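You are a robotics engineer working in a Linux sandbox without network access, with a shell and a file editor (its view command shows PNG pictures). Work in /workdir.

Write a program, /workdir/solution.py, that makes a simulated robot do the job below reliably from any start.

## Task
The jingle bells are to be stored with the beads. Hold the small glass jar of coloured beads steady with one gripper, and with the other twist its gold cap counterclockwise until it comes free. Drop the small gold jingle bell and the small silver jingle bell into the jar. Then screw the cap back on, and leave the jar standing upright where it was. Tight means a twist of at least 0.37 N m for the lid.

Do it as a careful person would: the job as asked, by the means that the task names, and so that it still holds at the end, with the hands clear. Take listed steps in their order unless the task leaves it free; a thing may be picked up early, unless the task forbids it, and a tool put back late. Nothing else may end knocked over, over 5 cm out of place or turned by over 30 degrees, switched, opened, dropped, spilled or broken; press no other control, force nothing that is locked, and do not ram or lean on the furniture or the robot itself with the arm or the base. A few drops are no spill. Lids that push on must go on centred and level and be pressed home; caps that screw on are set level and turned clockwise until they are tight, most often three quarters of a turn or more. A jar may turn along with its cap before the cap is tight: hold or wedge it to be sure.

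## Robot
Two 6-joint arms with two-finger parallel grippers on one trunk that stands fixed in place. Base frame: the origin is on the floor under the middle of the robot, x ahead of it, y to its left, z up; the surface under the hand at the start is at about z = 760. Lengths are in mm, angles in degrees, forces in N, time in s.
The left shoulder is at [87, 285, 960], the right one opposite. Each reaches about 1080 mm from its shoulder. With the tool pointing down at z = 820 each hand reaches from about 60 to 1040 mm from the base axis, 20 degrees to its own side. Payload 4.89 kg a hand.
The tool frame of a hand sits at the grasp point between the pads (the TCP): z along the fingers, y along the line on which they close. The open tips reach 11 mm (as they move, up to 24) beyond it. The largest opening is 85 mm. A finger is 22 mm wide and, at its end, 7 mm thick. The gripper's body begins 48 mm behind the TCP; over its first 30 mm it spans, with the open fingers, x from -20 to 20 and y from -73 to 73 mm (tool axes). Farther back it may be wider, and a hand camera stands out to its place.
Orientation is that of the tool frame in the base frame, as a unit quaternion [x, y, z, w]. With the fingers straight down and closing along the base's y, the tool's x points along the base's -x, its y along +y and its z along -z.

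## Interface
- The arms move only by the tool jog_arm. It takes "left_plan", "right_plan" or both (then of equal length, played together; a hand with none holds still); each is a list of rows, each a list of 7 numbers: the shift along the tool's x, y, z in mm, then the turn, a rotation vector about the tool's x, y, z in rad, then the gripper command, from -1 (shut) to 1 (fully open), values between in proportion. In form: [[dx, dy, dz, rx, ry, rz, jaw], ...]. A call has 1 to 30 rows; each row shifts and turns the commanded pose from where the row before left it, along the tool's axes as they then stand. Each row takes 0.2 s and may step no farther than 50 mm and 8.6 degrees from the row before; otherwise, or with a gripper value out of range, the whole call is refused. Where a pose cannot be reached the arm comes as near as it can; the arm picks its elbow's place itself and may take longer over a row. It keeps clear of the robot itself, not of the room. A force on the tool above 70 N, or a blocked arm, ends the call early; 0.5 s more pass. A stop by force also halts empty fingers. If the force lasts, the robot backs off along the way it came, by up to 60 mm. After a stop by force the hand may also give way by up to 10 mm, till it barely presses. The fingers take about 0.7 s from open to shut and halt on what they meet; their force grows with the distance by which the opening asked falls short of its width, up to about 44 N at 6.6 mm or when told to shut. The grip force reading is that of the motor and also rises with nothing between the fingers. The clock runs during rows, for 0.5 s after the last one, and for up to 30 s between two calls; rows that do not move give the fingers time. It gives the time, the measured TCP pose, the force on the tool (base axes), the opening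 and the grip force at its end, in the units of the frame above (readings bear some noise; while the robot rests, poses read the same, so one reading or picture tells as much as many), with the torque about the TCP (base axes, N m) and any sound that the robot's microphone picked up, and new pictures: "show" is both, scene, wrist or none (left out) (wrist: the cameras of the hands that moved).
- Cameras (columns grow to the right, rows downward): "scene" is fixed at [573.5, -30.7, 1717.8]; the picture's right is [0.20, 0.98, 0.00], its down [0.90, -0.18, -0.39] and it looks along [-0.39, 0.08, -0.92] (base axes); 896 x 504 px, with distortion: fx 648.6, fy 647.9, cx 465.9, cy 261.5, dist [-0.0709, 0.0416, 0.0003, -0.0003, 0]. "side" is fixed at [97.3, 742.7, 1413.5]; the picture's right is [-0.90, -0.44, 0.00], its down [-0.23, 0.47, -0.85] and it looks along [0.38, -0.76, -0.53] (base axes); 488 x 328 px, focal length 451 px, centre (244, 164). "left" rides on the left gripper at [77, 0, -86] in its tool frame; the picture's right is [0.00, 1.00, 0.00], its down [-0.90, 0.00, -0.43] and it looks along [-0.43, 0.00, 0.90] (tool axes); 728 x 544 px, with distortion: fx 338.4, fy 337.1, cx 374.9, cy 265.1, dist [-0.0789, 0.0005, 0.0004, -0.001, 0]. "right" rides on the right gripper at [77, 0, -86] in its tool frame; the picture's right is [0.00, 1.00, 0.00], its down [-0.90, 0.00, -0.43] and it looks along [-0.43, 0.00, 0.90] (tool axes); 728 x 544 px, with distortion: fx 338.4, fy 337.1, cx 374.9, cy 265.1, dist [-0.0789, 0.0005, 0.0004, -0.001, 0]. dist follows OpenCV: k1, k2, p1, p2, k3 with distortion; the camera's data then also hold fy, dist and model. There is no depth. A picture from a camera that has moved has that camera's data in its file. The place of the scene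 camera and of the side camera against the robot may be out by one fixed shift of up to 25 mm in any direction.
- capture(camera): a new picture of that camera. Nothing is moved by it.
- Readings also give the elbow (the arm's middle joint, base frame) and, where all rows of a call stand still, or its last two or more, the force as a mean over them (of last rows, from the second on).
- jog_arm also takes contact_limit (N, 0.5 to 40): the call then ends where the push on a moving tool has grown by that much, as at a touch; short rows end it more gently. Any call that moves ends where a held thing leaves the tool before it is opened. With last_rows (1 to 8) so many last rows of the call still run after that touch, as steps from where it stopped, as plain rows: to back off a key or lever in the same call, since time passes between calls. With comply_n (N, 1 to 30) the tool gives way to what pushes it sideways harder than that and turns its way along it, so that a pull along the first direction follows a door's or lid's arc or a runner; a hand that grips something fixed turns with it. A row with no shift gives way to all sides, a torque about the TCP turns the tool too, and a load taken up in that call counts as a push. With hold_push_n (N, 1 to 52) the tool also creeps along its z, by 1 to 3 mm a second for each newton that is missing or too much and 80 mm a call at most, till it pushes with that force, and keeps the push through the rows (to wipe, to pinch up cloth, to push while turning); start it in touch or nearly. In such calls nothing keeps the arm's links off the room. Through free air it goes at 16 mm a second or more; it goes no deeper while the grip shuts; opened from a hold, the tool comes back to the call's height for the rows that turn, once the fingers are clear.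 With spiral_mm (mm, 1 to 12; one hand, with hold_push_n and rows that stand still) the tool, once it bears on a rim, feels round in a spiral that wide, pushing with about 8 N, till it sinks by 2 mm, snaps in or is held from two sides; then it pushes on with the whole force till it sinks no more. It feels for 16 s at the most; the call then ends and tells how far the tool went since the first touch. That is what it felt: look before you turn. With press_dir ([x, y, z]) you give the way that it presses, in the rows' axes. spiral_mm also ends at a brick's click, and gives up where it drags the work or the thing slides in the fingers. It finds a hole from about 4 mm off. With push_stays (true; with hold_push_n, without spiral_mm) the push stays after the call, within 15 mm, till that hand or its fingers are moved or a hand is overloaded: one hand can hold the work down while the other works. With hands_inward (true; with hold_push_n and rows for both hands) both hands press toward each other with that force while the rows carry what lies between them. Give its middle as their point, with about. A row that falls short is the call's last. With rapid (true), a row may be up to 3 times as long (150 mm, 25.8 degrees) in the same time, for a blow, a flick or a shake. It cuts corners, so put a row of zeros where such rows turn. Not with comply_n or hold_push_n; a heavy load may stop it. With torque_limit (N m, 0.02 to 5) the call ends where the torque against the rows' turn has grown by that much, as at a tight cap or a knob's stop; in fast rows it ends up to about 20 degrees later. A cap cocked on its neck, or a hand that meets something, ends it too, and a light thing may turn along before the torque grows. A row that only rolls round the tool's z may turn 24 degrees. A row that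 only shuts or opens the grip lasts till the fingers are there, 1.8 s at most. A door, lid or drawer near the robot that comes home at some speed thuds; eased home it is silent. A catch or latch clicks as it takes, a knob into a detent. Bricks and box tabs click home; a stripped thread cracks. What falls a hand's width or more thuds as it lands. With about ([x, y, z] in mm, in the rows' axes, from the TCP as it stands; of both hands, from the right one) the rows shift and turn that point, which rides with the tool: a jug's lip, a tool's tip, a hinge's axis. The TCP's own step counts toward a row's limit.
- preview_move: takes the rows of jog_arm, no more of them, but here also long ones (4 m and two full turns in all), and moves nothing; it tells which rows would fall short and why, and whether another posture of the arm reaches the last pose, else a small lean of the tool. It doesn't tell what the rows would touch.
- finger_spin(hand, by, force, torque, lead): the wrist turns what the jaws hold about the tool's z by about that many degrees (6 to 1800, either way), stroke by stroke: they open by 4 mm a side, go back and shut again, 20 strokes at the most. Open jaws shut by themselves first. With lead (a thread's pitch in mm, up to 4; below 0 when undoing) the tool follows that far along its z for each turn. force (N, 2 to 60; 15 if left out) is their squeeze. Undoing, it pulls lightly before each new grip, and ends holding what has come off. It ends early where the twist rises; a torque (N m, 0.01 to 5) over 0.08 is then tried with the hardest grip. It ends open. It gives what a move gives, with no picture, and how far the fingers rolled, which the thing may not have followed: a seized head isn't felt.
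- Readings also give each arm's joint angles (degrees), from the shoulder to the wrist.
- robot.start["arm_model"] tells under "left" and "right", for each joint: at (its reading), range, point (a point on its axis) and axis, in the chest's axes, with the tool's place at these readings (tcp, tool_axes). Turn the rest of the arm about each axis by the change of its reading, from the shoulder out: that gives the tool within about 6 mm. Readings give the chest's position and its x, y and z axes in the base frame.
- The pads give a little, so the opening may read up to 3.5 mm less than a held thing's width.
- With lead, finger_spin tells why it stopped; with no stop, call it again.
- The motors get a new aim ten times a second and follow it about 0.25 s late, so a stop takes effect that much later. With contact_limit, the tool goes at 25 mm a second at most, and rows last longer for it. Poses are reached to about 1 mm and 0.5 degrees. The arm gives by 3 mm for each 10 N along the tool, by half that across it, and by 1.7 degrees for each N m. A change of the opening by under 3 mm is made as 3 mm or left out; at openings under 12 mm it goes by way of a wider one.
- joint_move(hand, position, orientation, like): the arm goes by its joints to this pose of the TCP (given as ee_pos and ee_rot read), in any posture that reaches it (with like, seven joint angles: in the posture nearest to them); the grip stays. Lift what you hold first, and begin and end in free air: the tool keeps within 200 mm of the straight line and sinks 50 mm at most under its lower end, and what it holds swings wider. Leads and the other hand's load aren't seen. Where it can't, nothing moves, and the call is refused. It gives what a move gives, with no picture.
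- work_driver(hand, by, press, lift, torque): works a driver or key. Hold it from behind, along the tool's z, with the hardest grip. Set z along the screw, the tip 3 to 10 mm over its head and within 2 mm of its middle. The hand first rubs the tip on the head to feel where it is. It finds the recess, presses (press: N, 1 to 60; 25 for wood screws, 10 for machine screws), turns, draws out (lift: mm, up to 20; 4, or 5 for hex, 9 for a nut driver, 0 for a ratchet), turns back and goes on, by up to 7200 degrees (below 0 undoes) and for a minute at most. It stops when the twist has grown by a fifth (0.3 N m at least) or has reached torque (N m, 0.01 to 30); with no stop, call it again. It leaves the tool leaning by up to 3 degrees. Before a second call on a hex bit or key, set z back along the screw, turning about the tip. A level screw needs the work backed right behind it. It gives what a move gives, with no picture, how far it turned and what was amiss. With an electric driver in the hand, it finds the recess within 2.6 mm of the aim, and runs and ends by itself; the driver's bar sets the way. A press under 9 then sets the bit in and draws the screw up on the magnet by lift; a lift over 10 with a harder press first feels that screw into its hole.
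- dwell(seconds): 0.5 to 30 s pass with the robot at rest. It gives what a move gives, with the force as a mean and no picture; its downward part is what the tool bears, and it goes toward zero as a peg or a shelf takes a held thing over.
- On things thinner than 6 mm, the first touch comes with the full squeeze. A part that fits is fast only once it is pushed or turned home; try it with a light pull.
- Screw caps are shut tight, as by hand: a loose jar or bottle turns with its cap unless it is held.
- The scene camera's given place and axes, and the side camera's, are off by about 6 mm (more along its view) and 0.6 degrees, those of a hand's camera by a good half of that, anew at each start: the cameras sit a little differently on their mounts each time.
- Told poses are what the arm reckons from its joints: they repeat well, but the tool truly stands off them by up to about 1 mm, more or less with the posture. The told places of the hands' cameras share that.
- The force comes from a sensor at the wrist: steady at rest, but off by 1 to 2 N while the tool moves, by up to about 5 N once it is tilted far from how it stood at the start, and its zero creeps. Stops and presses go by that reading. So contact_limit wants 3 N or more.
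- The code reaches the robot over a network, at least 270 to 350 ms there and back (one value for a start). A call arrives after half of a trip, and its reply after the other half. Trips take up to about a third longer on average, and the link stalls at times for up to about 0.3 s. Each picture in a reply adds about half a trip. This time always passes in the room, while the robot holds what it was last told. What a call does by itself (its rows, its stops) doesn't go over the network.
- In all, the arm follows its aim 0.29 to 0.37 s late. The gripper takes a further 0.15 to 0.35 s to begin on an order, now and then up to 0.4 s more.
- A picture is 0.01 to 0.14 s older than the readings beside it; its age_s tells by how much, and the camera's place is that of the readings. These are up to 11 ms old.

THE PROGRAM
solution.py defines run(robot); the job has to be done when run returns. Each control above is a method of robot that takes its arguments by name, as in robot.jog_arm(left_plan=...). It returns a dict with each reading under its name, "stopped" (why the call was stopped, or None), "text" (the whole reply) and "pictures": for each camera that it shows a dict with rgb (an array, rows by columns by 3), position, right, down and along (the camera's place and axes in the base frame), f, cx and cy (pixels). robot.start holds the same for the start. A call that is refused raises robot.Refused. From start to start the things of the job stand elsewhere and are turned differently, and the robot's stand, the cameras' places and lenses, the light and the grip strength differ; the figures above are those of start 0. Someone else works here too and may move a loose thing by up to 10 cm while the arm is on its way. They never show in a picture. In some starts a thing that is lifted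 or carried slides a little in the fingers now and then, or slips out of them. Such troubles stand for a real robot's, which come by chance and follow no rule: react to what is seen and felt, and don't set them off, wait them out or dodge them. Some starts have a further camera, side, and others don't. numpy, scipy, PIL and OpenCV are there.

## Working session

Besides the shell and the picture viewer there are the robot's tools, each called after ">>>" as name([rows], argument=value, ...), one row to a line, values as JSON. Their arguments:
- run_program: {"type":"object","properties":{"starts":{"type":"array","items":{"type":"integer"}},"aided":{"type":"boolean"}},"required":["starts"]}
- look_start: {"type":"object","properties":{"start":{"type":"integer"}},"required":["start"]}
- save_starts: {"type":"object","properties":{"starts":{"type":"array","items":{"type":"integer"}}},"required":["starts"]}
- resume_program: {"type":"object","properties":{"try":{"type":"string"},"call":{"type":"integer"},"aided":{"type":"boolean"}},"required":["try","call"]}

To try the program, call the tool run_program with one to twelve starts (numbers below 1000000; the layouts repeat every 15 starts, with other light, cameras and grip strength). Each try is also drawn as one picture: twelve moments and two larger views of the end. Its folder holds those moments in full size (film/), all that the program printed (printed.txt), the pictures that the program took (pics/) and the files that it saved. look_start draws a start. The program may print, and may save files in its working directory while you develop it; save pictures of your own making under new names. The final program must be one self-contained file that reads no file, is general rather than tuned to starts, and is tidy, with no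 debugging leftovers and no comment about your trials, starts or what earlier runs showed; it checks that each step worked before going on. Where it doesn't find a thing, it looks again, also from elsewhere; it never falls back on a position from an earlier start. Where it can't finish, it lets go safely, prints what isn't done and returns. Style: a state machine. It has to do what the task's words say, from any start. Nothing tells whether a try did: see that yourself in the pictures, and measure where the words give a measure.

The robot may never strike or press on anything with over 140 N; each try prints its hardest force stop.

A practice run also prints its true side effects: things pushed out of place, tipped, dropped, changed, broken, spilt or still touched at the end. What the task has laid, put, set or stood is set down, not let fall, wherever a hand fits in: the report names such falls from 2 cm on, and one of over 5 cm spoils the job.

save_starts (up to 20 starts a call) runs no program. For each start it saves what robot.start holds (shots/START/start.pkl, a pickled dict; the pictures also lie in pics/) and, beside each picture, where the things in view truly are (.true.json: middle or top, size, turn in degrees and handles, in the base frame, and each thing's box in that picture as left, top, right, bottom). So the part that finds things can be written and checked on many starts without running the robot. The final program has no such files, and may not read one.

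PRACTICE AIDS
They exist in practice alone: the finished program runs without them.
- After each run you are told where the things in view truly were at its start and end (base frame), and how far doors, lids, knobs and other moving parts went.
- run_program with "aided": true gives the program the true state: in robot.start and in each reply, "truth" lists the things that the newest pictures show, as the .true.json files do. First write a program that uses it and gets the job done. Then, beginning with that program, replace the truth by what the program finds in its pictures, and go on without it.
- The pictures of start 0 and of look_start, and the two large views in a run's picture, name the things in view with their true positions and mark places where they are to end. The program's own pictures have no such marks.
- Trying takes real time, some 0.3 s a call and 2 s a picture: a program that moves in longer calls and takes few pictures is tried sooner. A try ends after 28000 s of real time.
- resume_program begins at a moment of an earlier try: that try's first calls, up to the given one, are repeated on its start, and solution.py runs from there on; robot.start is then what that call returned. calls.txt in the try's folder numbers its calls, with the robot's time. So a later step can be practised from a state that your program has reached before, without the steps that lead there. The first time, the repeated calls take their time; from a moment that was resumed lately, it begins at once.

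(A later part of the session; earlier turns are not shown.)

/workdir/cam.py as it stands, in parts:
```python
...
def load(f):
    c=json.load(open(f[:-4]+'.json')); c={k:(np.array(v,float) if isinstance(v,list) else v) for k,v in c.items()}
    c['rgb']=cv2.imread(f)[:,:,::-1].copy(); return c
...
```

```bash
cd /workdir; cat src/30_view.py src/50_job_aided.py src/90_spy.py; cat cam.py mont.py
```

```text
# ---------------------------------------------------------------- seeing

class View:
    """A picture with the model of its camera."""

    def __init__(self, picture, offset=0.0):
        self.rgb = np.asarray(picture["rgb"], np.float32)
        self.position = np.array(picture["position"], float) + offset
        self.axes = np.array([picture["right"], picture["down"], picture["along"]], float)
        self.focal = np.array([picture["f"], picture.get("fy", picture["f"])])
        self.centre = np.array([picture["cx"], picture["cy"]])
        self.dist = np.array(picture.get("dist", np.zeros(5)), float)

class Trouble(Exception):
    pass

def run(robot):
    robot = Spy(robot)
    link = Link(robot)
    L, R = Hand(link, 'left'), Hand(link, 'right')
    T = robot.thing
    def tag(s): robot.tag = s; print('==', s)
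    tag('survey')
    for x, y in [(340, -140), (340, -50), (490, -50), (490, -140)]:
        link.jog({R: R.rows_through([make_pose((x, y), HIGH, 180)]), L: L.rows_through([make_pose((x, y + 340), HIGH, 180)])})
        L.look(); R.look()
    def posts(skip=()):
        out = []
        for n, r in (('bead bowl', 52), ('ornament stand', 55), ('bead jar', 30), ('lid', 26)):
            for t in robot.all(n):
                if n not in skip: out.append([*t['centre'][:2], t['foot_top_z'][1], r])
        for i, t in enumerate(robot.all('jingle bell')):
            if i not in skip: out.append([*t['centre'][:2], t['foot_top_z'][1], 9])
        return np.array(out)
    def grasps(hand, xy, z, gap, ps, other):
        best = (-np.inf, None, -np.inf)
        for tilt in (90, 75, 105):
            for yaw in range(75, 286, 15):
                g = backed(make_pose(xy, z, yaw, tilt), BELL_GRIP)
                room = hand.room([backed(g, 45), g], ps, other, gap, hand.seed(g))
                score = min(room, 25) - 0.03 * abs(yaw - 180) - 0.5 * abs(tilt - 90)
                if score > best[0]: best = (score, g, room)
            if best[2] > 15: break
        return best[1], best[2]
    def travel(hand, goal, ps, other, step=35):
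        other = np.vstack(other.shape())
        need = min(15, hand.room([hand.pose], ps, other) - 1, hand.room([goal], ps, other, joints=hand.seed(goal)) - 1)
        best = (-np.inf, None)
        low = max(hand.pose[2], goal[2])
        for z in list(np.arange(low, HIGH, 30)) + [HIGH]:
            way = [at_height(hand.pose, z), at_height(goal, z), goal]
            poses = sum([steps_between(a, b, 25, 12) for a, b in zip([hand.pose] + way, way)], [])
            room = hand.room(poses, ps, other)
            if room > best[0]: best = (room, way)
            if room >= need: break
        print('travel', hand.name, goal.round(), 'z', best[1] and best[1][0][2], 'room', round(best[0], 1), 'need', round(need, 1))
        return hand.move(*best[1], step=step)
    rest = lambda h: make_pose((400, 400 * h.side), HIGH, 180)
    jar = T('bead jar')
    best = (-np.inf,)
    for H, W in ((L, R), (R, L)):
        for a in np.arange(15, 100, 7.5):
            az = 180 + H.side * a
            g = backed(make_pose(jar, HOLD_HEIGHT, az, HOLD_TILT), HOLD_SETBACK)
            path = steps_between(make_pose(backed(g, 110), HIGH, az), backed(g, 110), 60, 15) + [backed(g, 55), g]
            env = H.room(path, posts(('bead jar', 'lid')), None, OPEN, H.seed(path[0]))
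            if env < 0: continue
            q = H.seed(path[0])
            for p in path: q = H.arm.solve(p, q)
            grip, arm = H.shape(g, q, 60)
            caps = [make_pose(jar, CAP_TOP + CAP_GRIP, az + s) for s in (-STROKE, 0, STROKE)]
            turn = W.room(caps, posts(('bead jar', 'lid')), arm, CAP_GAP, W.seed(caps[0]))
            bells = [grasps(W, t['centre'], BELL_HEIGHT, BELL_GAP, posts((i,)), np.vstack([grip, arm]))[1] for i, t in enumerate(robot.all('jingle bell'))]
            score = 2 * min(env, 25) + 2 * min(turn, 20) + 15 * sum(b > 8 for b in bells) - 0.1 * abs(a - 55) + (5 if H is L else 0)
            print(H.name, az, 'env %.0f turn %.0f' % (env, turn), np.round(bells), q.round(), round(score))
            if score > best[0]: best = (score, H, W, az)
    _, H, W, az = best
    print('PLAN', H.name, az)
    def hold():
        tag('hold')
        travel(W, rest(W), posts(), H)
        for k in range(3):
            g = backed(make_pose(T('bead jar'), HOLD_HEIGHT, az, HOLD_TILT), HOLD_SETBACK)
            travel(H, at_height(backed(g, 110), 930), posts(), W); H.look()
            H.move(backed(g, 110)); H.look()
            if np.linalg.norm(T('bead jar')[:2] - backed(g, -HOLD_SETBACK)[:2]) > 5: continue
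            H.move(backed(g, 55), step=20); H.look()
            if np.linalg.norm(T('bead jar')[:2] - backed(g, -HOLD_SETBACK)[:2]) > 5: continue
            H.move(g, step=12); H.look()
            break
        H.grip(SHUT); tag('held'); H.look()
    def let_go():
        H.grip(OPEN); H.move(backed(H.pose, 110), step=20)
        travel(H, rest(H), posts(), W)
    hold()
    tag('cap_hover')
    W.asked_gap = CAP_GAP
    jar = T('bead jar')
    travel(W, make_pose(jar, CAP_TOP + LOOK, az + STROKE), posts(), H); W.look()
    W.move(make_pose(jar, CAP_TOP + LOOK, az - STROKE), turn=15); W.look()
    tag('unscrew')
    z = CAP_TOP + CAP_GRIP
    for k in range(8):
        W.move(make_pose(jar, z, az - STROKE), step=12, turn=15)
        W.grip(SHUT)
        z += 1
        W.move(make_pose(jar, z, az + STROKE), turn=7.5, rest=2)
        if k == 0: tag('cap_in_hand'); W.look(); tag('unscrew')
        f0 = W.read('wrist_force')[2]
        W.move(make_pose(jar, z + 3, az + STROKE), step=1.5, rest=3)
        if W.read('wrist_force')[2] > -3: break
        W.move(make_pose(jar, z, az + STROKE))
        W.grip(CAP_GAP - 4)
    W.move(make_pose(jar, RIM + CAP_HEIGHT + CAP_GRIP + 10, az + STROKE), step=6)
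    tag('cap_lifted'); W.look()
    best = (-np.inf,)
    other = np.vstack(H.shape())
    for d in (100, 130):
        for a in range(0, 360, 20):
            xy = jar[:2] + d * np.array([np.cos(np.radians(a)), np.sin(np.radians(a))])
            if xy[0] < min(285, jar[0] + 20): continue
            for yaw in (az + STROKE, az, az - STROKE):
                g = make_pose(xy, TABLE + CAP_HEIGHT + CAP_GRIP, yaw)
                room = W.room([g], posts(), other, CAP_GAP, W.seed(g))
                room = min(room, min(np.linalg.norm(np.array(t['centre'][:2]) - xy) - 60 for t in robot.all('jingle bell')))
                score = min(room, 25) - 0.05 * d
                if score > best[0]: best = (score, g)
    park = best[1]
    travel(W, at_height(park, park[2] + 8), posts(('lid',)), H, step=20)
    tag('cap_carried'); W.look()
    W.move(at_height(park, park[2] - 4), step=1.5, contact_limit=4)
    W.grip(CAP_GAP)
    W.move(at_height(park, TABLE + CAP_HEIGHT + LOOK), step=20)
    tag('cap_parked'); W.look(); H.look()
    holding = True
    for i in range(2):
        for attempt in range(4):
            tag('bell_hover')
            b = np.array(robot.all('jingle bell')[i]['centre'])
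            if b[2] < 760 or b[2] > 780: break
            W.asked_gap = BELL_GAP
            g, room = grasps(W, b, BELL_HEIGHT, BELL_GAP, posts((i,)), np.vstack(H.shape()))
            print('bell room', room, g)
            if room < 8 and holding:
                travel(W, at_height(W.pose, 950), posts(), H); let_go(); holding = False
                g, room = grasps(W, b, BELL_HEIGHT, BELL_GAP, posts((i,)), np.vstack(H.shape()))
                print('bell room', room, g)
            travel(W, backed(g, LOOK - BELL_GRIP), posts((i,)), H); W.look()
            if np.linalg.norm(np.array(robot.all('jingle bell')[i]['centre']) - b) > 3: continue
            W.move(g, step=10, contact_limit=8)
            tag('bell_low'); W.look()
            if W.grip(SHUT) < 10:
                W.grip(BELL_GAP); W.move(backed(g, 45)); continue
            W.move(backed(g, 30), step=15)
            tag('bell_in_hand'); W.look()
            jar = T('bead jar')
            stop = travel(W, make_pose(jar, RIM + 34, az), posts((i,)), H, step=20)
            if W.gap < 10 or stop:
                W.grip(BELL_GAP); W.look(); continue
            W.move(make_pose(jar, RIM + 27, az), step=4)
            tag('bell_over'); W.look()
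            if holding: H.look()
            W.grip(BELL_GAP)
            W.move(make_pose(jar, RING_HEIGHT + LOOK, az + STROKE))
            tag('bell_dropped'); W.look()
            if holding: H.look()
            W.move(make_pose(jar[:2] - 60 * tool_axes(W.pose)[:2, 0] , RIM + 100, az + STROKE))
            tag('bell_dropped_top'); W.look()
    if not holding: hold()
    for attempt in range(3):
        tag('cap_fetch')
        W.asked_gap = CAP_GAP
        cap = T('lid')
        travel(W, make_pose(cap, TABLE + CAP_HEIGHT + LOOK, park[3]), posts(('lid',)), H); W.look()
        if np.linalg.norm(T('lid') - cap) > 3: continue
        W.move(make_pose(cap, park[2], park[3]), step=12, contact_limit=8)
        W.grip(SHUT)
        tag('cap_regripped'); W.look()
        jar = T('bead jar')
        stop = travel(W, make_pose(jar, RIM + CAP_HEIGHT + CAP_GRIP + 8, az + STROKE), posts(('lid',)), H, step=20)
        if stop or W.gap < 40: continue
        tag('cap_over'); W.look(); H.look()
        break
    tag('seat')
    W.settle(make_pose(W.position[:2] + jar[:2] - T('lid')[:2], RIM + CAP_HEIGHT + CAP_GRIP + 3, az + STROKE))
    W.move(at_height(W.pose, CAP_TOP + CAP_GRIP - 2), step=1, contact_limit=4)
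    if W.position[2] > CAP_TOP + CAP_GRIP + 7:
        link.jog({W: [W.still_row()] * 3}, hold_push_n=6, spiral_mm=4)
    xy = W.position[:2]
    tag('screw')
    for k in range(6):
        stop = W.move(make_pose(W.pose, W.pose[2], az - STROKE), turn=5, hold_push_n=5, torque_limit=0.3)
        if stop: break
        z = W.position[2]
        W.grip(CAP_GAP - 4)
        W.take_measured_pose()
        W.move(make_pose(xy, z, az + STROKE), turn=15)
        W.grip(SHUT)
    W.grip(CAP_GAP - 4); W.take_measured_pose()
    W.move(make_pose(xy, CAP_TOP + CAP_GRIP, az + STROKE), turn=15); W.grip(SHUT)
    for k in range(15):
        W.move(W.pose - [0, 0, 0, 3, 0], rest=2)
        if W.read('torque')[2] > FIRM: break
    W.grip(CAP_GAP)
    W.move(at_height(W.pose, CAP_TOP + LOOK))
    tag('closed'); W.look(); H.look()
    travel(W, rest(W), posts(), H)
    H.grip(OPEN); H.move(backed(H.pose, 110), step=20); tag('end'); H.look()
    travel(H, rest(H), posts(), W)


import json, time
class Spy:
    """dev only: logs calls, truth and pictures"""
    def __init__(s, robot):
        s.r, s.start, s.Refused = robot, robot.start, robot.Refused
        s.things, s.tag, s.count, s.n = {}, 'start', {}, 0
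        s.log = open('piclog.jsonl', 'w'); s.last = robot.start
        s.note(robot.start)
    def note(s, r):
        seen = {}
        for t in r.get('truth', []):
            if 'centre' in t: seen.setdefault(t['name'], []).append(t)
        for n, ts in seen.items():
            if n not in ('bead jar', 'lid', 'jingle bell', 'bead bowl', 'ornament stand'): continue
            old = s.things.setdefault(n, [])
            D = lambda a, b: np.linalg.norm(np.subtract(a['centre'], b['centre']))
            if len(old) == 2 and len(ts) == 2:
                if D(old[0], ts[0]) + D(old[1], ts[1]) > D(old[0], ts[1]) + D(old[1], ts[0]): ts = ts[::-1]
                pairs = [(0, ts[0]), (1, ts[1])]
            elif len(old) < len(ts):
                s.things[n] = ts; continue
            else:
                pairs = [(int(np.argmin([D(o, t) for o in old])), t) for t in ts]
            for i, t in pairs:
                if D(old[i], t) > 1.5 or abs(old[i]['tilt'] - t['tilt']) > 2:
                    print('   MOVED', n, i, old[i]['centre'], '->', t['centre'], 'tilt', t['tilt'])
                old[i] = t
        for c in r.get('pictures', {}):
            s.count[c] = s.count.get(c, -1) + 1
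            k = c if c in ('left', 'right') else 'left'
            s.log.write(json.dumps(dict(cam=c, n=s.count[c], tag=s.tag, call=s.n, things=s.things, pos=s.last[k + '_ee_pos'], rot=s.last[k + '_ee_rot'], gap=s.last[k + '_finger_gap'])) + '\n'); s.log.flush()
    def all(s, n): return s.things.get(n, [])
    def thing(s, n): return np.array(s.things[n][0]['centre'])
    def __getattr__(s, name):
        def call(**k):
            r = getattr(s.r, name)(**k); s.n += 1
            if 'time' in r:
                s.last = r
                extra = [l[:150] for l in r['text'].split('\n') if not l.startswith(('left_', 'right_', 'time', 'chest', 'left joints', 'right joints'))]
                for h in ('left', 'right'):
                    if h + '_plan' in k or name != 'jog_arm':
                        A = Rotation.from_quat(r[h + '_ee_rot']).as_matrix()
                        print(' #%d %.0fs %s n%d' % (s.n, r['time'], h[0], len(k.get(h + '_plan', []))), r[h + '_ee_pos'], 'yaw %.1f' % (np.degrees(np.arctan2(A[0, 1], -A[1, 1])) % 360), 'F', r[h + '_wrist_force'], 'Tz', r[h + '_torque'][2], 'gap', r[h + '_finger_gap'], r[h + '_finger_force'], ' '.join(extra))
            s.note(r)
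            return r
        return call
import numpy as np, cv2, json
def load(f):
    c=json.load(open(f[:-4]+'.json')); c={k:(np.array(v,float) if isinstance(v,list) else v) for k,v in c.items()}
    c['rgb']=cv2.imread(f)[:,:,::-1].copy(); return c
def proj(c,P):
    P=np.asarray(P,float); d=P-c['position']; z=d@c['along']; x=d@c['right']/z; y=d@c['down']/z
    k1,k2,p1,p2,k3=c.get('dist',np.zeros(5)); r2=x*x+y*y; g=1+k1*r2+k2*r2**2+k3*r2**3
    u=x*g+2*p1*x*y+p2*(r2+2*x*x); v=y*g+p1*(r2+2*y*y)+2*p2*x*y
    return np.stack([c['f']*u+c['cx'],c.get('fy',c['f'])*v+c['cy']],-1)
def rect(c,o,ex,ey,xr,yr,s):
    xs=np.arange(xr[0],xr[1],1/s); ys=np.arange(yr[0],yr[1],1/s)
    P=np.array(o)+xs[None,:,None]*np.array(ex)+ys[:,None,None]*np.array(ey)
    uv=proj(c,P).astype(np.float32)
    return cv2.remap(c['rgb'],uv[...,0],uv[...,1],cv2.INTER_CUBIC)
def grid(im,xr,yr,s,step=20):
    im=im.copy(); ov=im.copy()
    for x in range(int(np.ceil(xr[0]/step)*step),xr[1],step):
        cv2.line(ov,(int((x-xr[0])*s),0),(int((x-xr[0])*s),im.shape[0]),(0,255,0),1); cv2.putText(im,str(x),(int((x-xr[0])*s),10),0,0.35,(255,255,0),1)
    for y in range(int(np.ceil(yr[0]/step)*step),yr[1],step):
        cv2.line(ov,(0,int((y-yr[0])*s)),(im.shape[1],int((y-yr[0])*s)),(0,255,0),1); cv2.putText(im,str(y),(0,int((y-yr[0])*s)),0,0.35,(255,255,0),1)
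    return cv2.addWeighted(im,0.75,ov,0.25,0)
import sys, cv2, numpy as np
# usage: mont.py out cols width files...
out, cols, w = sys.argv[1], int(sys.argv[2]), int(sys.argv[3])
ims=[]
for f in sys.argv[4:]:
    crop=None
    if '@' in f: f,c=f.split('@'); crop=list(map(int,c.split(',')))
    im=cv2.imread(f)
    if crop: im=im[max(crop[1],0):crop[3],max(crop[0],0):crop[2]]
    im=cv2.resize(im,(w,int(w*im.shape[0]/im.shape[1])),interpolation=cv2.INTER_AREA if w<im.shape[1] else cv2.INTER_CUBIC)
    cv2.putText(im,'/'.join(f.split('/')[-3::2])[:-4],(3,14),0,0.45,(0,255,0),1)
    ims.append(im)
h=max(i.shape[0] for i in ims)
ims=[np.pad(i,((0,h-i.shape[0]),(0,0),(0,0))) for i in ims]
while len(ims)%cols: ims.append(ims[0]*0)
cv2.imwrite(out,np.vstack([np.hstack(ims[i:i+cols]) for i in range(0,len(ims),cols)]))
```

```bash
cd /workdir; for s in 1 7 11; do echo "=== $s"; grep -n -E "MOVED|==|stopped|left the tool" runs/008_start$s/printed.txt | cut -c1-170 | head -42; done
```

```text
=== 1
1:== survey
26:== hold
35:== held
36:== cap_hover
40:== unscrew
44:== cap_in_hand
45:== unscrew
54:   MOVED bead jar 0 [397.0, 154.0, 804.0] -> [396.0, 152.0, 810.0] tilt 0
55:   MOVED lid 0 [397.0, 154.0, 846.0] -> [396.0, 152.0, 852.0] tilt 0
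56:== cap_lifted
58: #41 70s r n17 [327.1, 179.8, 881.9] yaw 209.8 F [-0.1, 0.2, 0.4] Tz 0.01 gap 0.0 5.0 stopped in row 11 (right hand): the held thing left the tool; the commanded pose 
59:   MOVED bead jar 0 [396.0, 152.0, 810.0] -> [399.0, 156.0, 817.0] tilt 9
60:   MOVED lid 0 [396.0, 152.0, 852.0] -> [404.0, 161.0, 857.0] tilt 9
61:== cap_carried
64: #45 88s r n11 [303.2, 188.5, 783.5] yaw 188.0 F [-0.1, -0.1, 1.2] Tz 0.01 gap 0.0 47.9 stopped in row 11 (right hand): the force on the tool changed by as much as was
67:== cap_parked
68:== bell_hover
73:== bell_low
76:   MOVED jingle bell 0 [369.0, -11.0, 770.0] -> [369.0, -11.0, 800.0] tilt 2
77:== bell_in_hand
80:   MOVED bead jar 0 [399.0, 156.0, 817.0] -> [406.0, 165.0, 812.0] tilt 28
81:   MOVED jingle bell 0 [369.0, -11.0, 800.0] -> [398.0, 154.0, 866.0] tilt 2
82:   MOVED lid 0 [403.0, 161.0, 857.0] -> [417.0, 180.0, 847.0] tilt 28
84:   MOVED bead jar 0 [406.0, 165.0, 812.0] -> [406.0, 166.0, 810.0] tilt 28
85:   MOVED jingle bell 0 [398.0, 154.0, 866.0] -> [398.0, 154.0, 862.0] tilt 2
86:   MOVED lid 0 [417.0, 180.0, 847.0] -> [418.0, 181.0, 846.0] tilt 28
87:== bell_over
89:   MOVED bead jar 0 [406.0, 166.0, 811.0] -> [404.0, 163.0, 812.0] tilt 27
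90:   MOVED jingle bell 0 [398.0, 154.0, 862.0] -> [225.0, -24.0, 768.0] tilt 101
91:   MOVED lid 0 [418.0, 181.0, 846.0] -> [416.0, 178.0, 848.0] tilt 27
93:   MOVED jingle bell 0 [225.0, -24.0, 768.0] -> [221.0, -18.0, 766.0] tilt 125
94:== bell_dropped
96:== bell_dropped_top
97:== bell_hover
102:== bell_low
104:   MOVED jingle bell 0 [221.0, -18.0, 766.0] -> [221.0, -17.0, 766.0] tilt 120
106:   MOVED jingle bell 0 [221.0, -17.0, 766.0] -> [222.0, -17.0, 796.0] tilt 120
107:== bell_in_hand
110:   MOVED bead jar 0 [404.0, 163.0, 812.0] -> [409.0, 168.0, 811.0] tilt 29
111:   MOVED jingle bell 0 [222.0, -17.0, 796.0] -> [400.0, 160.0, 863.0] tilt 121
112:   MOVED lid 0 [416.0, 178.0, 848.0] -> [421.0, 183.0, 847.0] tilt 29
114:   MOVED bead jar 0 [409.0, 168.0, 811.0] -> [410.0, 170.0, 809.0] tilt 30
=== 7
1:== survey
25:== hold
34:== held
35:== cap_hover
39:== unscrew
43:== cap_in_hand
44:== unscrew
47:   MOVED bead jar 0 [411.0, 141.0, 804.0] -> [411.0, 140.0, 810.0] tilt 0
48:   MOVED lid 0 [412.0, 140.0, 845.0] -> [411.0, 140.0, 852.0] tilt 0
49:== cap_lifted
51: #35 57s r n15 [341.7, 116.3, 912.0] yaw 243.9 F [-0.1, 1.4, 0.0] Tz 0.0 gap 17.6 2.0 stopped in row 8 (right hand): the held thing left the tool; the commanded pose i
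52:   MOVED bead jar 0 [411.0, 140.0, 810.0] -> [401.0, 128.0, 821.0] tilt 28
53:   MOVED lid 0 [411.0, 140.0, 852.0] -> [389.0, 113.0, 857.0] tilt 28
54:== cap_carried
57: #39 78s r n30 [318.6, 111.0, 783.9] yaw 232.7 F [-0.4, 1.5, 1.3] Tz -0.01 gap 0.0 41.8 stopped in row 28 (right hand): the force on the tool changed by as much as was
60:== cap_parked
61:== bell_hover
66:== bell_low
69:   MOVED jingle bell 0 [441.0, -73.0, 770.0] -> [441.0, -73.0, 800.0] tilt 1
70:== bell_in_hand
73:   MOVED bead jar 0 [401.0, 128.0, 821.0] -> [399.0, 130.0, 814.0] tilt 27
74:   MOVED jingle bell 0 [441.0, -73.0, 800.0] -> [404.0, 131.0, 877.0] tilt 4
75:   MOVED lid 0 [389.0, 113.0, 857.0] -> [386.0, 115.0, 852.0] tilt 27
77:   MOVED bead jar 0 [399.0, 130.0, 814.0] -> [399.0, 129.0, 809.0] tilt 29
78:   MOVED jingle bell 0 [404.0, 131.0, 877.0] -> [403.0, 130.0, 871.0] tilt 4
79:   MOVED lid 0 [386.0, 115.0, 852.0] -> [385.0, 114.0, 846.0] tilt 29
80:== bell_over
82:   MOVED jingle bell 0 [403.0, 130.0, 871.0] -> [595.0, 258.0, 768.0] tilt 81
83:   MOVED lid 0 [385.0, 114.0, 846.0] -> [385.0, 112.0, 847.0] tilt 30
85:   MOVED bead jar 0 [398.0, 129.0, 810.0] -> [399.0, 128.0, 815.0] tilt 30
86:   MOVED jingle bell 0 [595.0, 258.0, 768.0] -> [594.0, 259.0, 768.0] tilt 71
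87:   MOVED lid 0 [385.0, 112.0, 847.0] -> [386.0, 111.0, 852.0] tilt 30
88:== bell_dropped
89: #59 108s r n3 [392.4, 181.6, 934.1] yaw 277.5 F [-1.3, 1.2, 0.3] Tz -0.01 gap 35.6 0.0 stopped in row 3 (right hand): the held thing left the tool; the commanded pose
90:   MOVED bead jar 0 [399.0, 128.0, 815.0] -> [401.0, 129.0, 819.0] tilt 29
91:   MOVED lid 0 [386.0, 111.0, 852.0] -> [389.0, 112.0, 856.0] tilt 29
92:== bell_dropped_top
93:== bell_hover
98:   MOVED bead jar 0 [401.0, 129.0, 819.0] -> [417.0, 146.0, 804.0] tilt 0
99:   MOVED lid 0 [389.0, 112.0, 856.0] -> [417.0, 146.0, 847.0] tilt 0
107:== bell_low
110:   MOVED jingle bell 0 [594.0, 259.0, 769.0] -> [594.0, 259.0, 796.0] tilt 72
=== 11
1:== survey
26:== hold
35:== held
36:== cap_hover
40:== unscrew
44:== cap_in_hand
45:== unscrew
47: #33 55s r n3 [418.1, 202.8, 882.4] yaw 277.5 F [0.1, 0.1, -0.1] Tz -0.01 gap 16.3 2.0 stopped in row 3 (right hand): the held thing left the tool; the commanded pose 
48:== cap_lifted
51:== cap_carried
52: #37 64s r n8 [324.5, 237.2, 783.2] yaw 187.5 F [-0.1, -0.1, 1.0] Tz 0.0 gap 0.0 36.5 stopped in row 8 (right hand): the force on the tool changed by as much as was as
55:== cap_parked
56:== bell_hover
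61:== bell_low
63:   MOVED jingle bell 0 [291.0, 136.0, 770.0] -> [291.0, 136.0, 770.0] tilt 3
65:   MOVED jingle bell 0 [291.0, 136.0, 770.0] -> [291.0, 136.0, 800.0] tilt 3
66:== bell_in_hand
69:   MOVED jingle bell 0 [291.0, 136.0, 800.0] -> [419.0, 203.0, 866.0] tilt 3
71:   MOVED jingle bell 0 [419.0, 203.0, 866.0] -> [419.0, 203.0, 862.0] tilt 3
72:== bell_over
74:   MOVED jingle bell 0 [419.0, 203.0, 862.0] -> [418.0, 203.0, 863.0] tilt 0
76:== bell_dropped
78:== bell_dropped_top
79:== bell_hover
80:== bell_hover
85:== bell_low
87:   MOVED jingle bell 1 [318.0, 49.0, 770.0] -> [318.0, 48.0, 770.0] tilt 3
89:   MOVED jingle bell 1 [318.0, 48.0, 770.0] -> [318.0, 48.0, 800.0] tilt 3
90:== bell_in_hand
93:   MOVED jingle bell 0 [418.0, 203.0, 863.0] -> [427.0, 221.0, 860.0] tilt 80
94:   MOVED jingle bell 1 [318.0, 48.0, 800.0] -> [418.0, 202.0, 866.0] tilt 3
96:   MOVED jingle bell 1 [418.0, 202.0, 866.0] -> [418.0, 202.0, 862.0] tilt 3
97:== bell_over
99:   MOVED jingle bell 1 [418.0, 202.0, 862.0] -> [419.0, 201.0, 863.0] tilt 0
101:== bell_dropped
103:== bell_dropped_top
104:== bell_hover
105:== cap_fetch
108: #78 127s r n5 [418.1, 201.4, 834.7] yaw 187.7 F [-0.2, -1.8, 2.4] Tz 0.03 gap 66.0 0.3 stopped in row 2 (right hand): the force on the tool changed by as much as was
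110:== cap_regripped
113:   MOVED bead jar 0 [419.0, 203.0, 804.0] -> [418.0, 202.0, 813.0] tilt 0
114:   MOVED jingle bell 0 [427.0, 221.0, 860.0] -> [400.0, 211.0, 870.0] tilt 79
```

```bash
cd /workdir; for s in 1 7 11; do echo "=== $s"; sed -n '/== unscrew/,/== cap_lifted/p' runs/008_start$s/printed.txt | cut -c1-130 | head -20; done; echo; echo == 2;  sed -n '/== unscrew/,/== cap_lifted/p' runs/008_start2/printed.txt | cut -c1-130; tail -5 runs/008_start11/printed.txt | cut -c1-300; ls runs/008_start11
```

```text
=== 1
== unscrew
 #28 43s r n5 [397.6, 154.0, 859.9] yaw 187.3 F [0.0, 0.0, 1.1] Tz 0.0 gap 66.4 0.0 
 #29 46s r n1 [397.9, 154.2, 860.2] yaw 187.3 F [-0.8, -0.4, 3.3] Tz 0.01 gap 50.4 58.6 
 #30 49s r n14 [396.7, 155.1, 861.4] yaw 277.4 F [-1.0, 2.6, 0.2] Tz -0.04 gap 50.4 57.8 
== cap_in_hand
== unscrew
 #32 52s r n5 [396.6, 155.0, 861.8] yaw 277.7 F [-1.8, 3.7, -4.4] Tz -0.04 gap 50.4 57.8 
 #33 53s r n1 [396.6, 155.3, 861.3] yaw 277.7 F [-2.8, 2.1, 1.9] Tz -0.02 gap 50.4 58.2 
 #34 55s r n1 [397.5, 153.5, 861.3] yaw 277.5 F [-0.1, -0.1, 0.9] Tz 0.01 gap 62.0 0.0 
 #35 57s r n6 [397.6, 153.6, 861.2] yaw 187.5 F [-0.6, 0.4, 0.1] Tz 0.0 gap 62.0 0.0 
 #36 59s r n1 [397.9, 154.2, 861.7] yaw 187.6 F [-0.6, 0.3, 3.2] Tz -0.01 gap 50.8 59.6 
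 #37 63s r n14 [396.6, 155.0, 862.8] yaw 277.4 F [-1.4, 3.1, 3.0] Tz -0.05 gap 50.8 59.3 
 #38 65s r n5 [396.8, 155.1, 863.0] yaw 277.4 F [-1.1, 2.6, -2.9] Tz -0.05 gap 50.8 59.0 
 #39 66s r n3 [396.0, 153.7, 868.6] yaw 277.4 F [3.7, 7.5, -30.4] Tz -0.04 gap 50.8 59.1 
   MOVED bead jar 0 [397.0, 154.0, 804.0] -> [396.0, 152.0, 810.0] tilt 0
   MOVED lid 0 [397.0, 154.0, 846.0] -> [396.0, 152.0, 852.0] tilt 0
== cap_lifted
=== 7
== unscrew
 #28 44s r n5 [411.6, 140.7, 860.4] yaw 187.6 F [-0.8, 2.2, 0.4] Tz 0.01 gap 66.4 0.1 
 #29 46s r n1 [411.6, 140.6, 860.7] yaw 187.6 F [-0.7, 1.4, 3.0] Tz 0.0 gap 50.8 51.9 
 #30 50s r n14 [411.6, 141.1, 861.7] yaw 277.7 F [-3.4, 1.7, 1.3] Tz -0.03 gap 50.8 51.0 
== cap_in_hand
== unscrew
 #32 52s r n5 [411.6, 140.8, 862.1] yaw 277.7 F [-2.6, 3.4, -2.9] Tz -0.03 gap 50.8 51.5 
 #33 54s r n3 [411.1, 140.1, 868.2] yaw 277.7 F [2.7, 7.2, -31.8] Tz -0.02 gap 50.8 51.1 
   MOVED bead jar 0 [411.0, 141.0, 804.0] -> [411.0, 140.0, 810.0] tilt 0
   MOVED lid 0 [412.0, 140.0, 845.0] -> [411.0, 140.0, 852.0] tilt 0
== cap_lifted
=== 11
== unscrew
 #28 44s r n5 [417.8, 202.8, 859.7] yaw 187.7 F [0.0, 0.3, 0.2] Tz 0.01 gap 66.5 0.0 
 #29 47s r n1 [417.9, 202.7, 859.9] yaw 187.6 F [-0.1, -0.5, 0.1] Tz 0.0 gap 50.0 50.0 
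 #30 51s r n14 [418.0, 202.5, 861.1] yaw 277.5 F [1.8, -0.3, -2.6] Tz -0.04 gap 50.0 49.6 
== cap_in_hand
== unscrew
 #32 53s r n5 [418.0, 202.5, 861.5] yaw 277.5 F [-2.1, -2.5, -2.7] Tz 0.0 gap 50.0 49.8 
 #33 55s r n3 [418.1, 202.8, 882.4] yaw 277.5 F [0.1, 0.1, -0.1] Tz -0.01 gap 16.3 2.0 stopped in row 3 (right hand): the held thi
== cap_lifted

== 2
== unscrew
 #28 42s r n5 [307.3, 48.4, 860.0] yaw 187.5 F [-0.5, 0.2, 0.8] Tz 0.02 gap 66.6 0.0 
 #29 45s r n1 [307.5, 48.0, 860.2] yaw 187.5 F [-0.5, -1.0, 3.0] Tz 0.01 gap 50.6 43.8 
 #30 48s r n14 [306.9, 48.9, 861.3] yaw 277.3 F [-1.8, -0.4, 0.1] Tz -0.01 gap 50.6 43.7 
== cap_in_hand
== unscrew
 #32 51s r n5 [307.0, 48.8, 861.7] yaw 277.3 F [-1.0, -0.1, -6.2] Tz 0.0 gap 50.6 44.3 
 #33 52s r n1 [306.8, 49.0, 861.2] yaw 277.3 F [-1.4, -0.3, 0.5] Tz 0.0 gap 50.6 43.6 
 #34 54s r n1 [307.3, 48.3, 861.3] yaw 277.3 F [0.4, 0.1, 0.7] Tz 0.02 gap 62.4 0.1 
 #35 56s r n6 [307.4, 48.2, 861.4] yaw 187.3 F [-1.3, 0.7, 0.0] Tz -0.01 gap 62.4 0.1 
 #36 58s r n1 [307.4, 48.1, 861.5] yaw 187.5 F [1.0, 0.1, 3.1] Tz -0.02 gap 50.6 43.9 
 #37 62s r n14 [307.4, 48.6, 862.6] yaw 277.4 F [-3.1, 0.7, 0.5] Tz -0.06 gap 50.6 43.2 
 #38 64s r n5 [307.3, 48.6, 862.8] yaw 277.4 F [-1.2, 0.7, -5.8] Tz -0.03 gap 50.6 43.8 
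 #39 65s r n1 [307.2, 48.7, 862.5] yaw 277.4 F [-1.3, 0.1, -1.6] Tz -0.01 gap 50.6 43.0 
 #40 67s r n1 [308.0, 48.6, 862.5] yaw 277.4 F [-0.9, 0.3, -0.5] Tz 0.01 gap 62.4 0.1 
 #41 69s r n6 [308.0, 48.7, 862.6] yaw 187.5 F [-0.5, 0.0, -0.5] Tz -0.01 gap 62.4 0.1 
 #42 71s r n1 [307.9, 48.1, 862.8] yaw 187.6 F [-0.6, -0.5, 3.5] Tz 0.01 gap 50.6 43.4 
 #43 75s r n14 [307.1, 48.9, 863.7] yaw 277.5 F [-2.3, 0.5, -0.2] Tz -0.05 gap 50.6 43.2 
 #44 77s r n5 [306.9, 49.0, 864.0] yaw 277.5 F [-0.6, 0.3, -6.1] Tz 0.0 gap 50.6 42.7 
 #45 78s r n1 [307.1, 48.7, 863.7] yaw 277.5 F [-1.6, 2.4, 0.9] Tz -0.02 gap 50.6 42.8 
 #46 80s r n1 [307.1, 48.7, 863.8] yaw 277.5 F [-0.6, 0.1, 0.1] Tz -0.01 gap 62.4 0.0 
 #47 82s r n6 [307.0, 48.9, 863.1] yaw 187.6 F [0.1, 0.7, 0.2] Tz -0.01 gap 62.4 0.0 
 #48 84s r n1 [307.0, 48.5, 863.3] yaw 187.6 F [-0.3, -1.6, 0.4] Tz 0.01 gap 50.6 43.6 
 #49 88s r n14 [307.1, 48.6, 864.1] yaw 277.2 F [-1.0, -0.3, -0.6] Tz -0.01 gap 50.6 43.7 
 #50 90s r n5 [308.0, 48.6, 867.3] yaw 277.1 F [0.1, 0.1, -0.1] Tz 0.01 gap 50.6 43.6 
   MOVED lid 0 [307.0, 49.0, 848.0] -> [308.0, 49.0, 851.0] tilt 0
 #51 91s r n3 [307.5, 48.4, 882.6] yaw 277.5 F [-0.6, 0.0, -0.8] Tz -0.02 gap 50.6 43.5 
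   MOVED lid 0 [308.0, 49.0, 851.0] -> [308.0, 48.0, 866.0] tilt 0
== cap_lifted
    return self._answer()
           ~~~~~~~~~~~~^^
Refused: row 1 steps farther than a row can; nothing moved
calls.txt
film
film.png
piclog.jsonl
pics
printed.txt
solution.py
```

```bash
cd /workdir
cat > plog.py <<'E'
import json, glob, numpy as np
from cam import load
from scipy.spatial.transform import Rotation
def pics(run):
    out=[]
    files={c:sorted(glob.glob(f'{run}/pics/*_{c}.png')) for c in ('left','right','scene','side')}
    for l in open(f'{run}/piclog.jsonl'):
        e=json.loads(l)
        if e['n']<len(files[e['cam']]):
            e['file']=files[e['cam']][e['n']]; out.append(e)
    return out
E
python3 -c "
from plog import *
for e in pics('runs/008_start2'): print(e['file'].split('/')[-1], e['tag'], e['pos'], e['gap'])
"
python3 mont.py tmp/a.png 2 728 runs/008_start2/pics/001_left.png runs/008_start2/pics/002_right.png
```

```text
000_scene.png start [634.8, 195.3, 1077.9] 85.1
000_right.png start [674.5, -384.5, 1069.2] 85.1
000_left.png start [634.8, 195.3, 1077.9] 85.1
000_side.png start [634.8, 195.3, 1077.9] 85.1
002_left.png survey [339.8, 200.0, 1079.6] 85.1
003_right.png survey [339.5, -139.7, 1079.1] 85.1
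006_left.png survey [339.1, 289.3, 1079.5] 85.1
007_right.png survey [339.4, -49.1, 1079.8] 85.1
009_left.png survey [489.5, 289.4, 1079.8] 85.1
010_right.png survey [489.9, -50.1, 1080.1] 85.1
013_left.png survey [489.3, 199.3, 1079.6] 85.1
014_right.png survey [489.1, -139.6, 1079.4] 85.1
018_left.png hold [371.6, 132.3, 929.1] 85.1
021_left.png hold [371.1, 132.1, 836.4] 85.1
023_left.png hold [340.4, 91.1, 817.8] 85.1
025_left.png hold [308.2, 50.3, 799.5] 85.1
028_left.png held [308.3, 50.5, 799.6] 59.2
031_right.png cap_hover [307.2, 48.7, 910.7] 66.6
033_right.png cap_hover [307.2, 48.5, 911.1] 66.6
039_right.png cap_in_hand [306.9, 48.9, 861.3] 50.6
066_right.png cap_lifted [307.5, 48.4, 882.6] 50.6
069_right.png cap_carried [406.9, -34.9, 792.2] 50.6
074_right.png cap_parked [405.8, -36.2, 834.8] 66.6
075_left.png cap_parked [308.8, 50.7, 799.5] 59.2
078_right.png bell_hover [366.2, -218.4, 828.4] 36.5
080_right.png bell_low [366.1, -218.3, 787.0] 36.5
084_right.png bell_in_hand [366.0, -218.5, 816.3] 14.7
088_right.png bell_over [306.2, 47.9, 875.1] 14.7
089_left.png bell_over [308.8, 50.6, 799.5] 59.2
092_right.png bell_dropped [305.8, 47.6, 892.6] 35.8
093_left.png bell_dropped [308.8, 50.7, 799.5] 59.2
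096_right.png bell_dropped_top [297.9, 107.7, 947.7] 35.8
098_right.png bell_hover [321.6, -33.8, 827.6] 35.8
100_right.png bell_low [322.2, -33.1, 785.8] 35.8
104_right.png bell_in_hand [322.2, -33.4, 815.9] 15.4
108_right.png bell_over [306.3, 47.7, 874.5] 15.4
109_left.png bell_over [308.8, 50.7, 799.5] 59.2
112_right.png bell_dropped [306.1, 47.6, 893.2] 35.8
113_left.png bell_dropped [308.8, 50.7, 799.5] 59.2
116_right.png bell_dropped_top [298.0, 107.2, 947.4] 35.8
118_right.png cap_fetch [407.3, -35.3, 835.2] 65.9
122_right.png cap_regripped [407.5, -35.2, 784.4] 50.6
124_right.png cap_over [305.8, 47.3, 879.3] 50.6
125_left.png cap_over [308.8, 50.7, 799.5] 59.2
152_right.png closed [307.1, 47.3, 911.5] 66.6
154_left.png closed [310.1, 50.9, 799.6] 59.2
158_left.png end [373.2, 131.7, 837.8] 85.1[ WARN:0@0.007] global loadsave.cpp:275 findDecoder imread_('runs/008_start2/pics/001_left.png'): can't open/read file: check file path/integrity
Traceback (most recent call last):
  File "/workdir/mont.py", line 10, in <module>
    im=cv2.resize(im,(w,int(w*im.shape[0]/im.shape[1])),interpolation=cv2.INTER_AREA if w<im.shape[1] else cv2.INTER_CUBIC)
                              ^^^^^^^^
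AttributeError: 'NoneType' object has no attribute 'shape'
```

View /workdir/tmp/a.png

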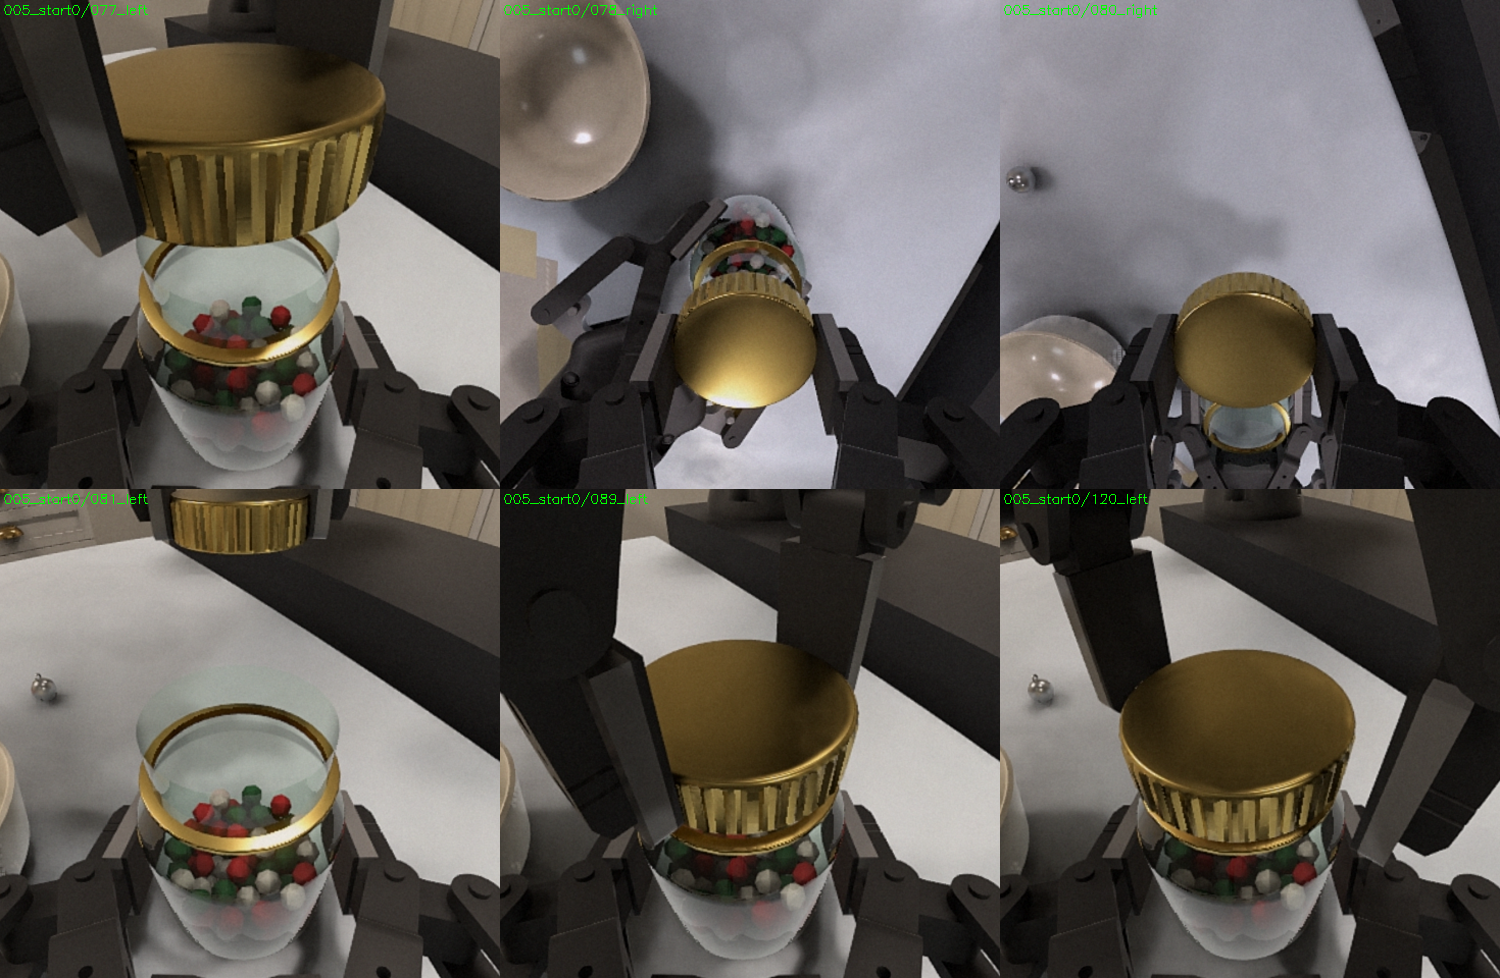

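```bash
cd /workdir; r=runs/008_start2/pics; python3 mont.py tmp/a.png 3 560 $r/002_left.png $r/003_right.png $r/010_right.png $r/018_left.png $r/021_left.png $r/023_left.png
```

```text
(no output)
```

View /workdir/tmp/a.png

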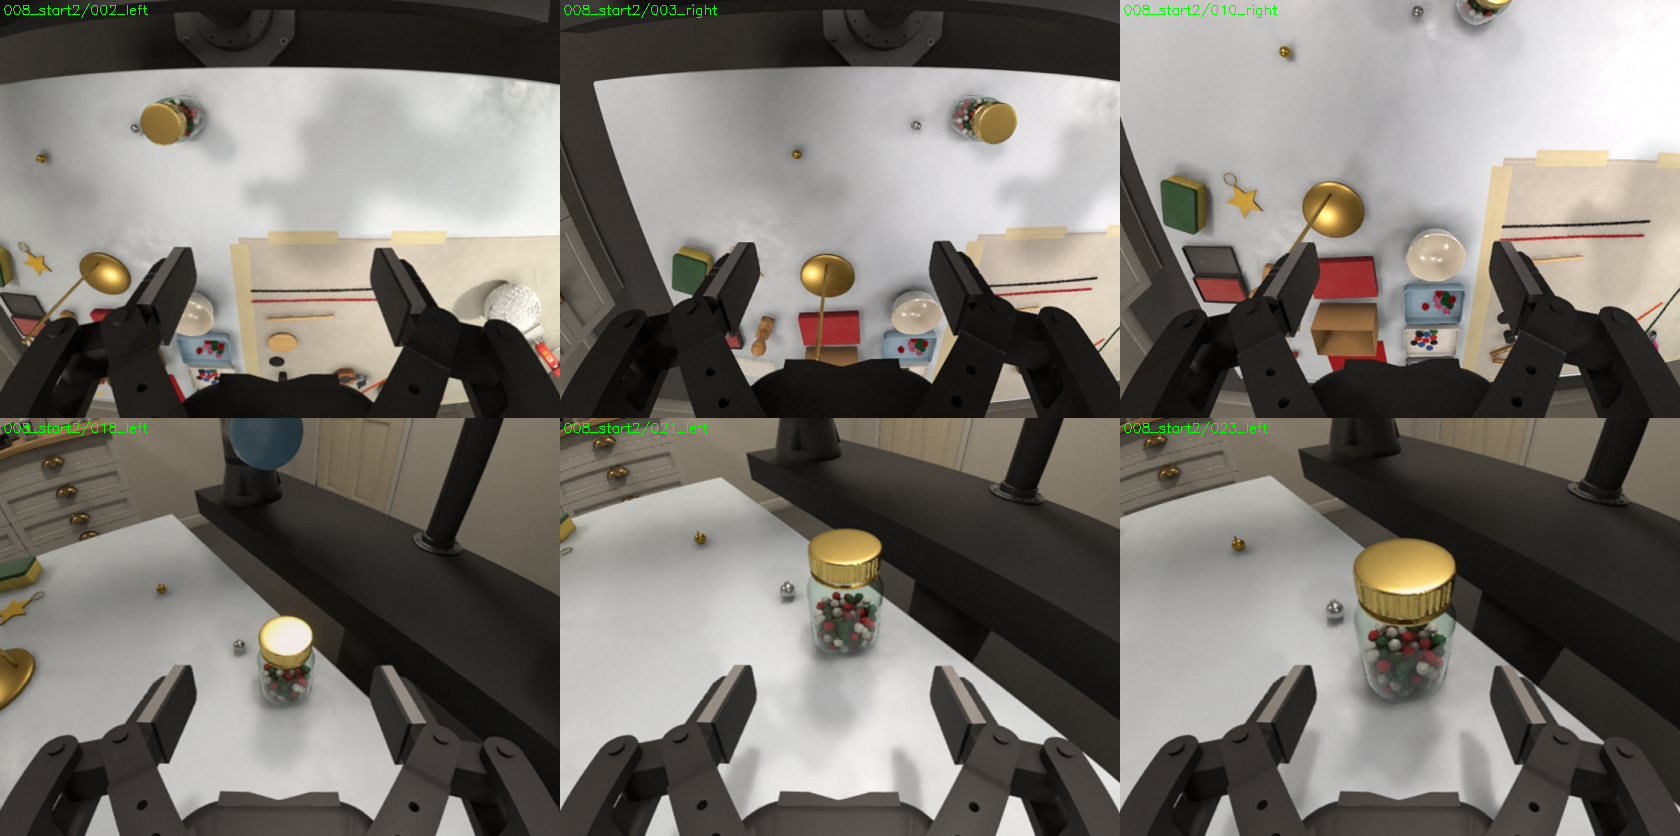

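```bash
cd /workdir; python3 - <<'E'
import json,glob,collections,numpy as np
d=collections.defaultdict(list)
for s in range(15):
    seen=set()
    for f in glob.glob(f'shots/{s}/pics/*.true.json'):
        j=json.load(open(f)); j=j if isinstance(j,list) else j.get('things',j)
        for t in j:
            if 'centre' in t:
                k=(t['name'],tuple(t['centre']))
                if k in seen: continue
                seen.add(k); d[t['name']].append((s,*t['centre'],*t.get('size',[0,0,0])))
for n,v in d.items():
    v=np.array(v); print(n,len(v),'starts',len(set(v[:,0])),'x',v[:,1].min(),v[:,1].max(),'y',v[:,2].min(),v[:,2].max(),'size',np.median(v[:,4:],0))
E
for s in 2 3 4 5 6 8 9 10 12; do echo "== $s"; grep -E "MOVED" runs/008_start$s/printed.txt | python3 -c "
import sys,re,numpy as np
for l in sys.stdin:
    a,b=[np.array(eval(x)) for x in re.findall(r'\[.*?\]',l)]
    if abs(a[2]-b[2])<3 and np.linalg.norm(a-b)>8: print(l.strip())
"; grep -E "left the tool" runs/008_start$s/printed.txt | cut -c1-100; done
```

```text
bead jar 15 starts 15 x 228.0 468.0 y -148.0 225.0 size [60. 60. 88.]
jingle bell 30 starts 15 x 214.0 510.0 y -248.0 204.0 size [16. 16. 20.]
ornament stand 15 starts 15 x 572.0 622.0 y -230.0 -80.0 size [110. 115. 208.]
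bead bowl 14 starts 14 x 468.0 694.0 y -91.0 0.0 size [104. 101.  47.]
pipe cleaner 23 starts 12 x 603.0 682.0 y 227.0 378.0 size [0. 0. 0.]
gift box lid 10 starts 10 x 720.0 770.0 y -230.0 -80.0 size [133.  93.  18.]
lid 12 starts 12 x 228.0 468.0 y -148.0 225.0 size [51. 51. 15.]
star ornament 6 starts 6 x 536.0 586.0 y -395.0 -245.0 size [68. 88.  5.]
rubber stamp 6 starts 6 x 720.0 770.0 y -380.0 -230.0 size [62. 32. 78.]
coiling dowel 9 starts 9 x 685.0 735.0 y 180.0 330.0 size [150.   8.   8.]
yarn ball 6 starts 6 x 629.0 679.0 y 629.0 679.0 size [111. 111.  91.]
yarn end 5 starts 5 x 687.0 737.0 y 602.0 652.0 size [0. 0. 0.]
sponge 4 starts 4 x 550.0 600.0 y -500.0 -350.0 size [0. 0. 0.]
ink pad 3 starts 3 x 720.0 770.0 y -500.0 -450.0 size [110. 144.  16.]
wooden base 6 starts 6 x 770.0 820.0 y 140.0 290.0 size [70. 70.  8.]
mini pom-pom 34 starts 6 x 758.0 847.0 y -62.0 44.0 size [15. 16. 14.]
pom-pom tray 4 starts 4 x 790.0 840.0 y -45.0 5.0 size [125. 100.  22.]
brown first winding arch 1 starts 1 x 892.0 892.0 y 300.0 300.0 size [0. 0. 0.]
ruled index card 1 starts 1 x 890.0 890.0 y -450.0 -450.0 size [127.  76.   2.]
gift box 1 starts 1 x 840.0 840.0 y -230.0 -230.0 size [125.  85.  70.]
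toy hat brim 1 starts 1 x 850.0 850.0 y 175.0 175.0 size [40. 40.  3.]
== 2
== 3
== 4
== 5
== 6
== 8
== 9
== 10
== 12
```

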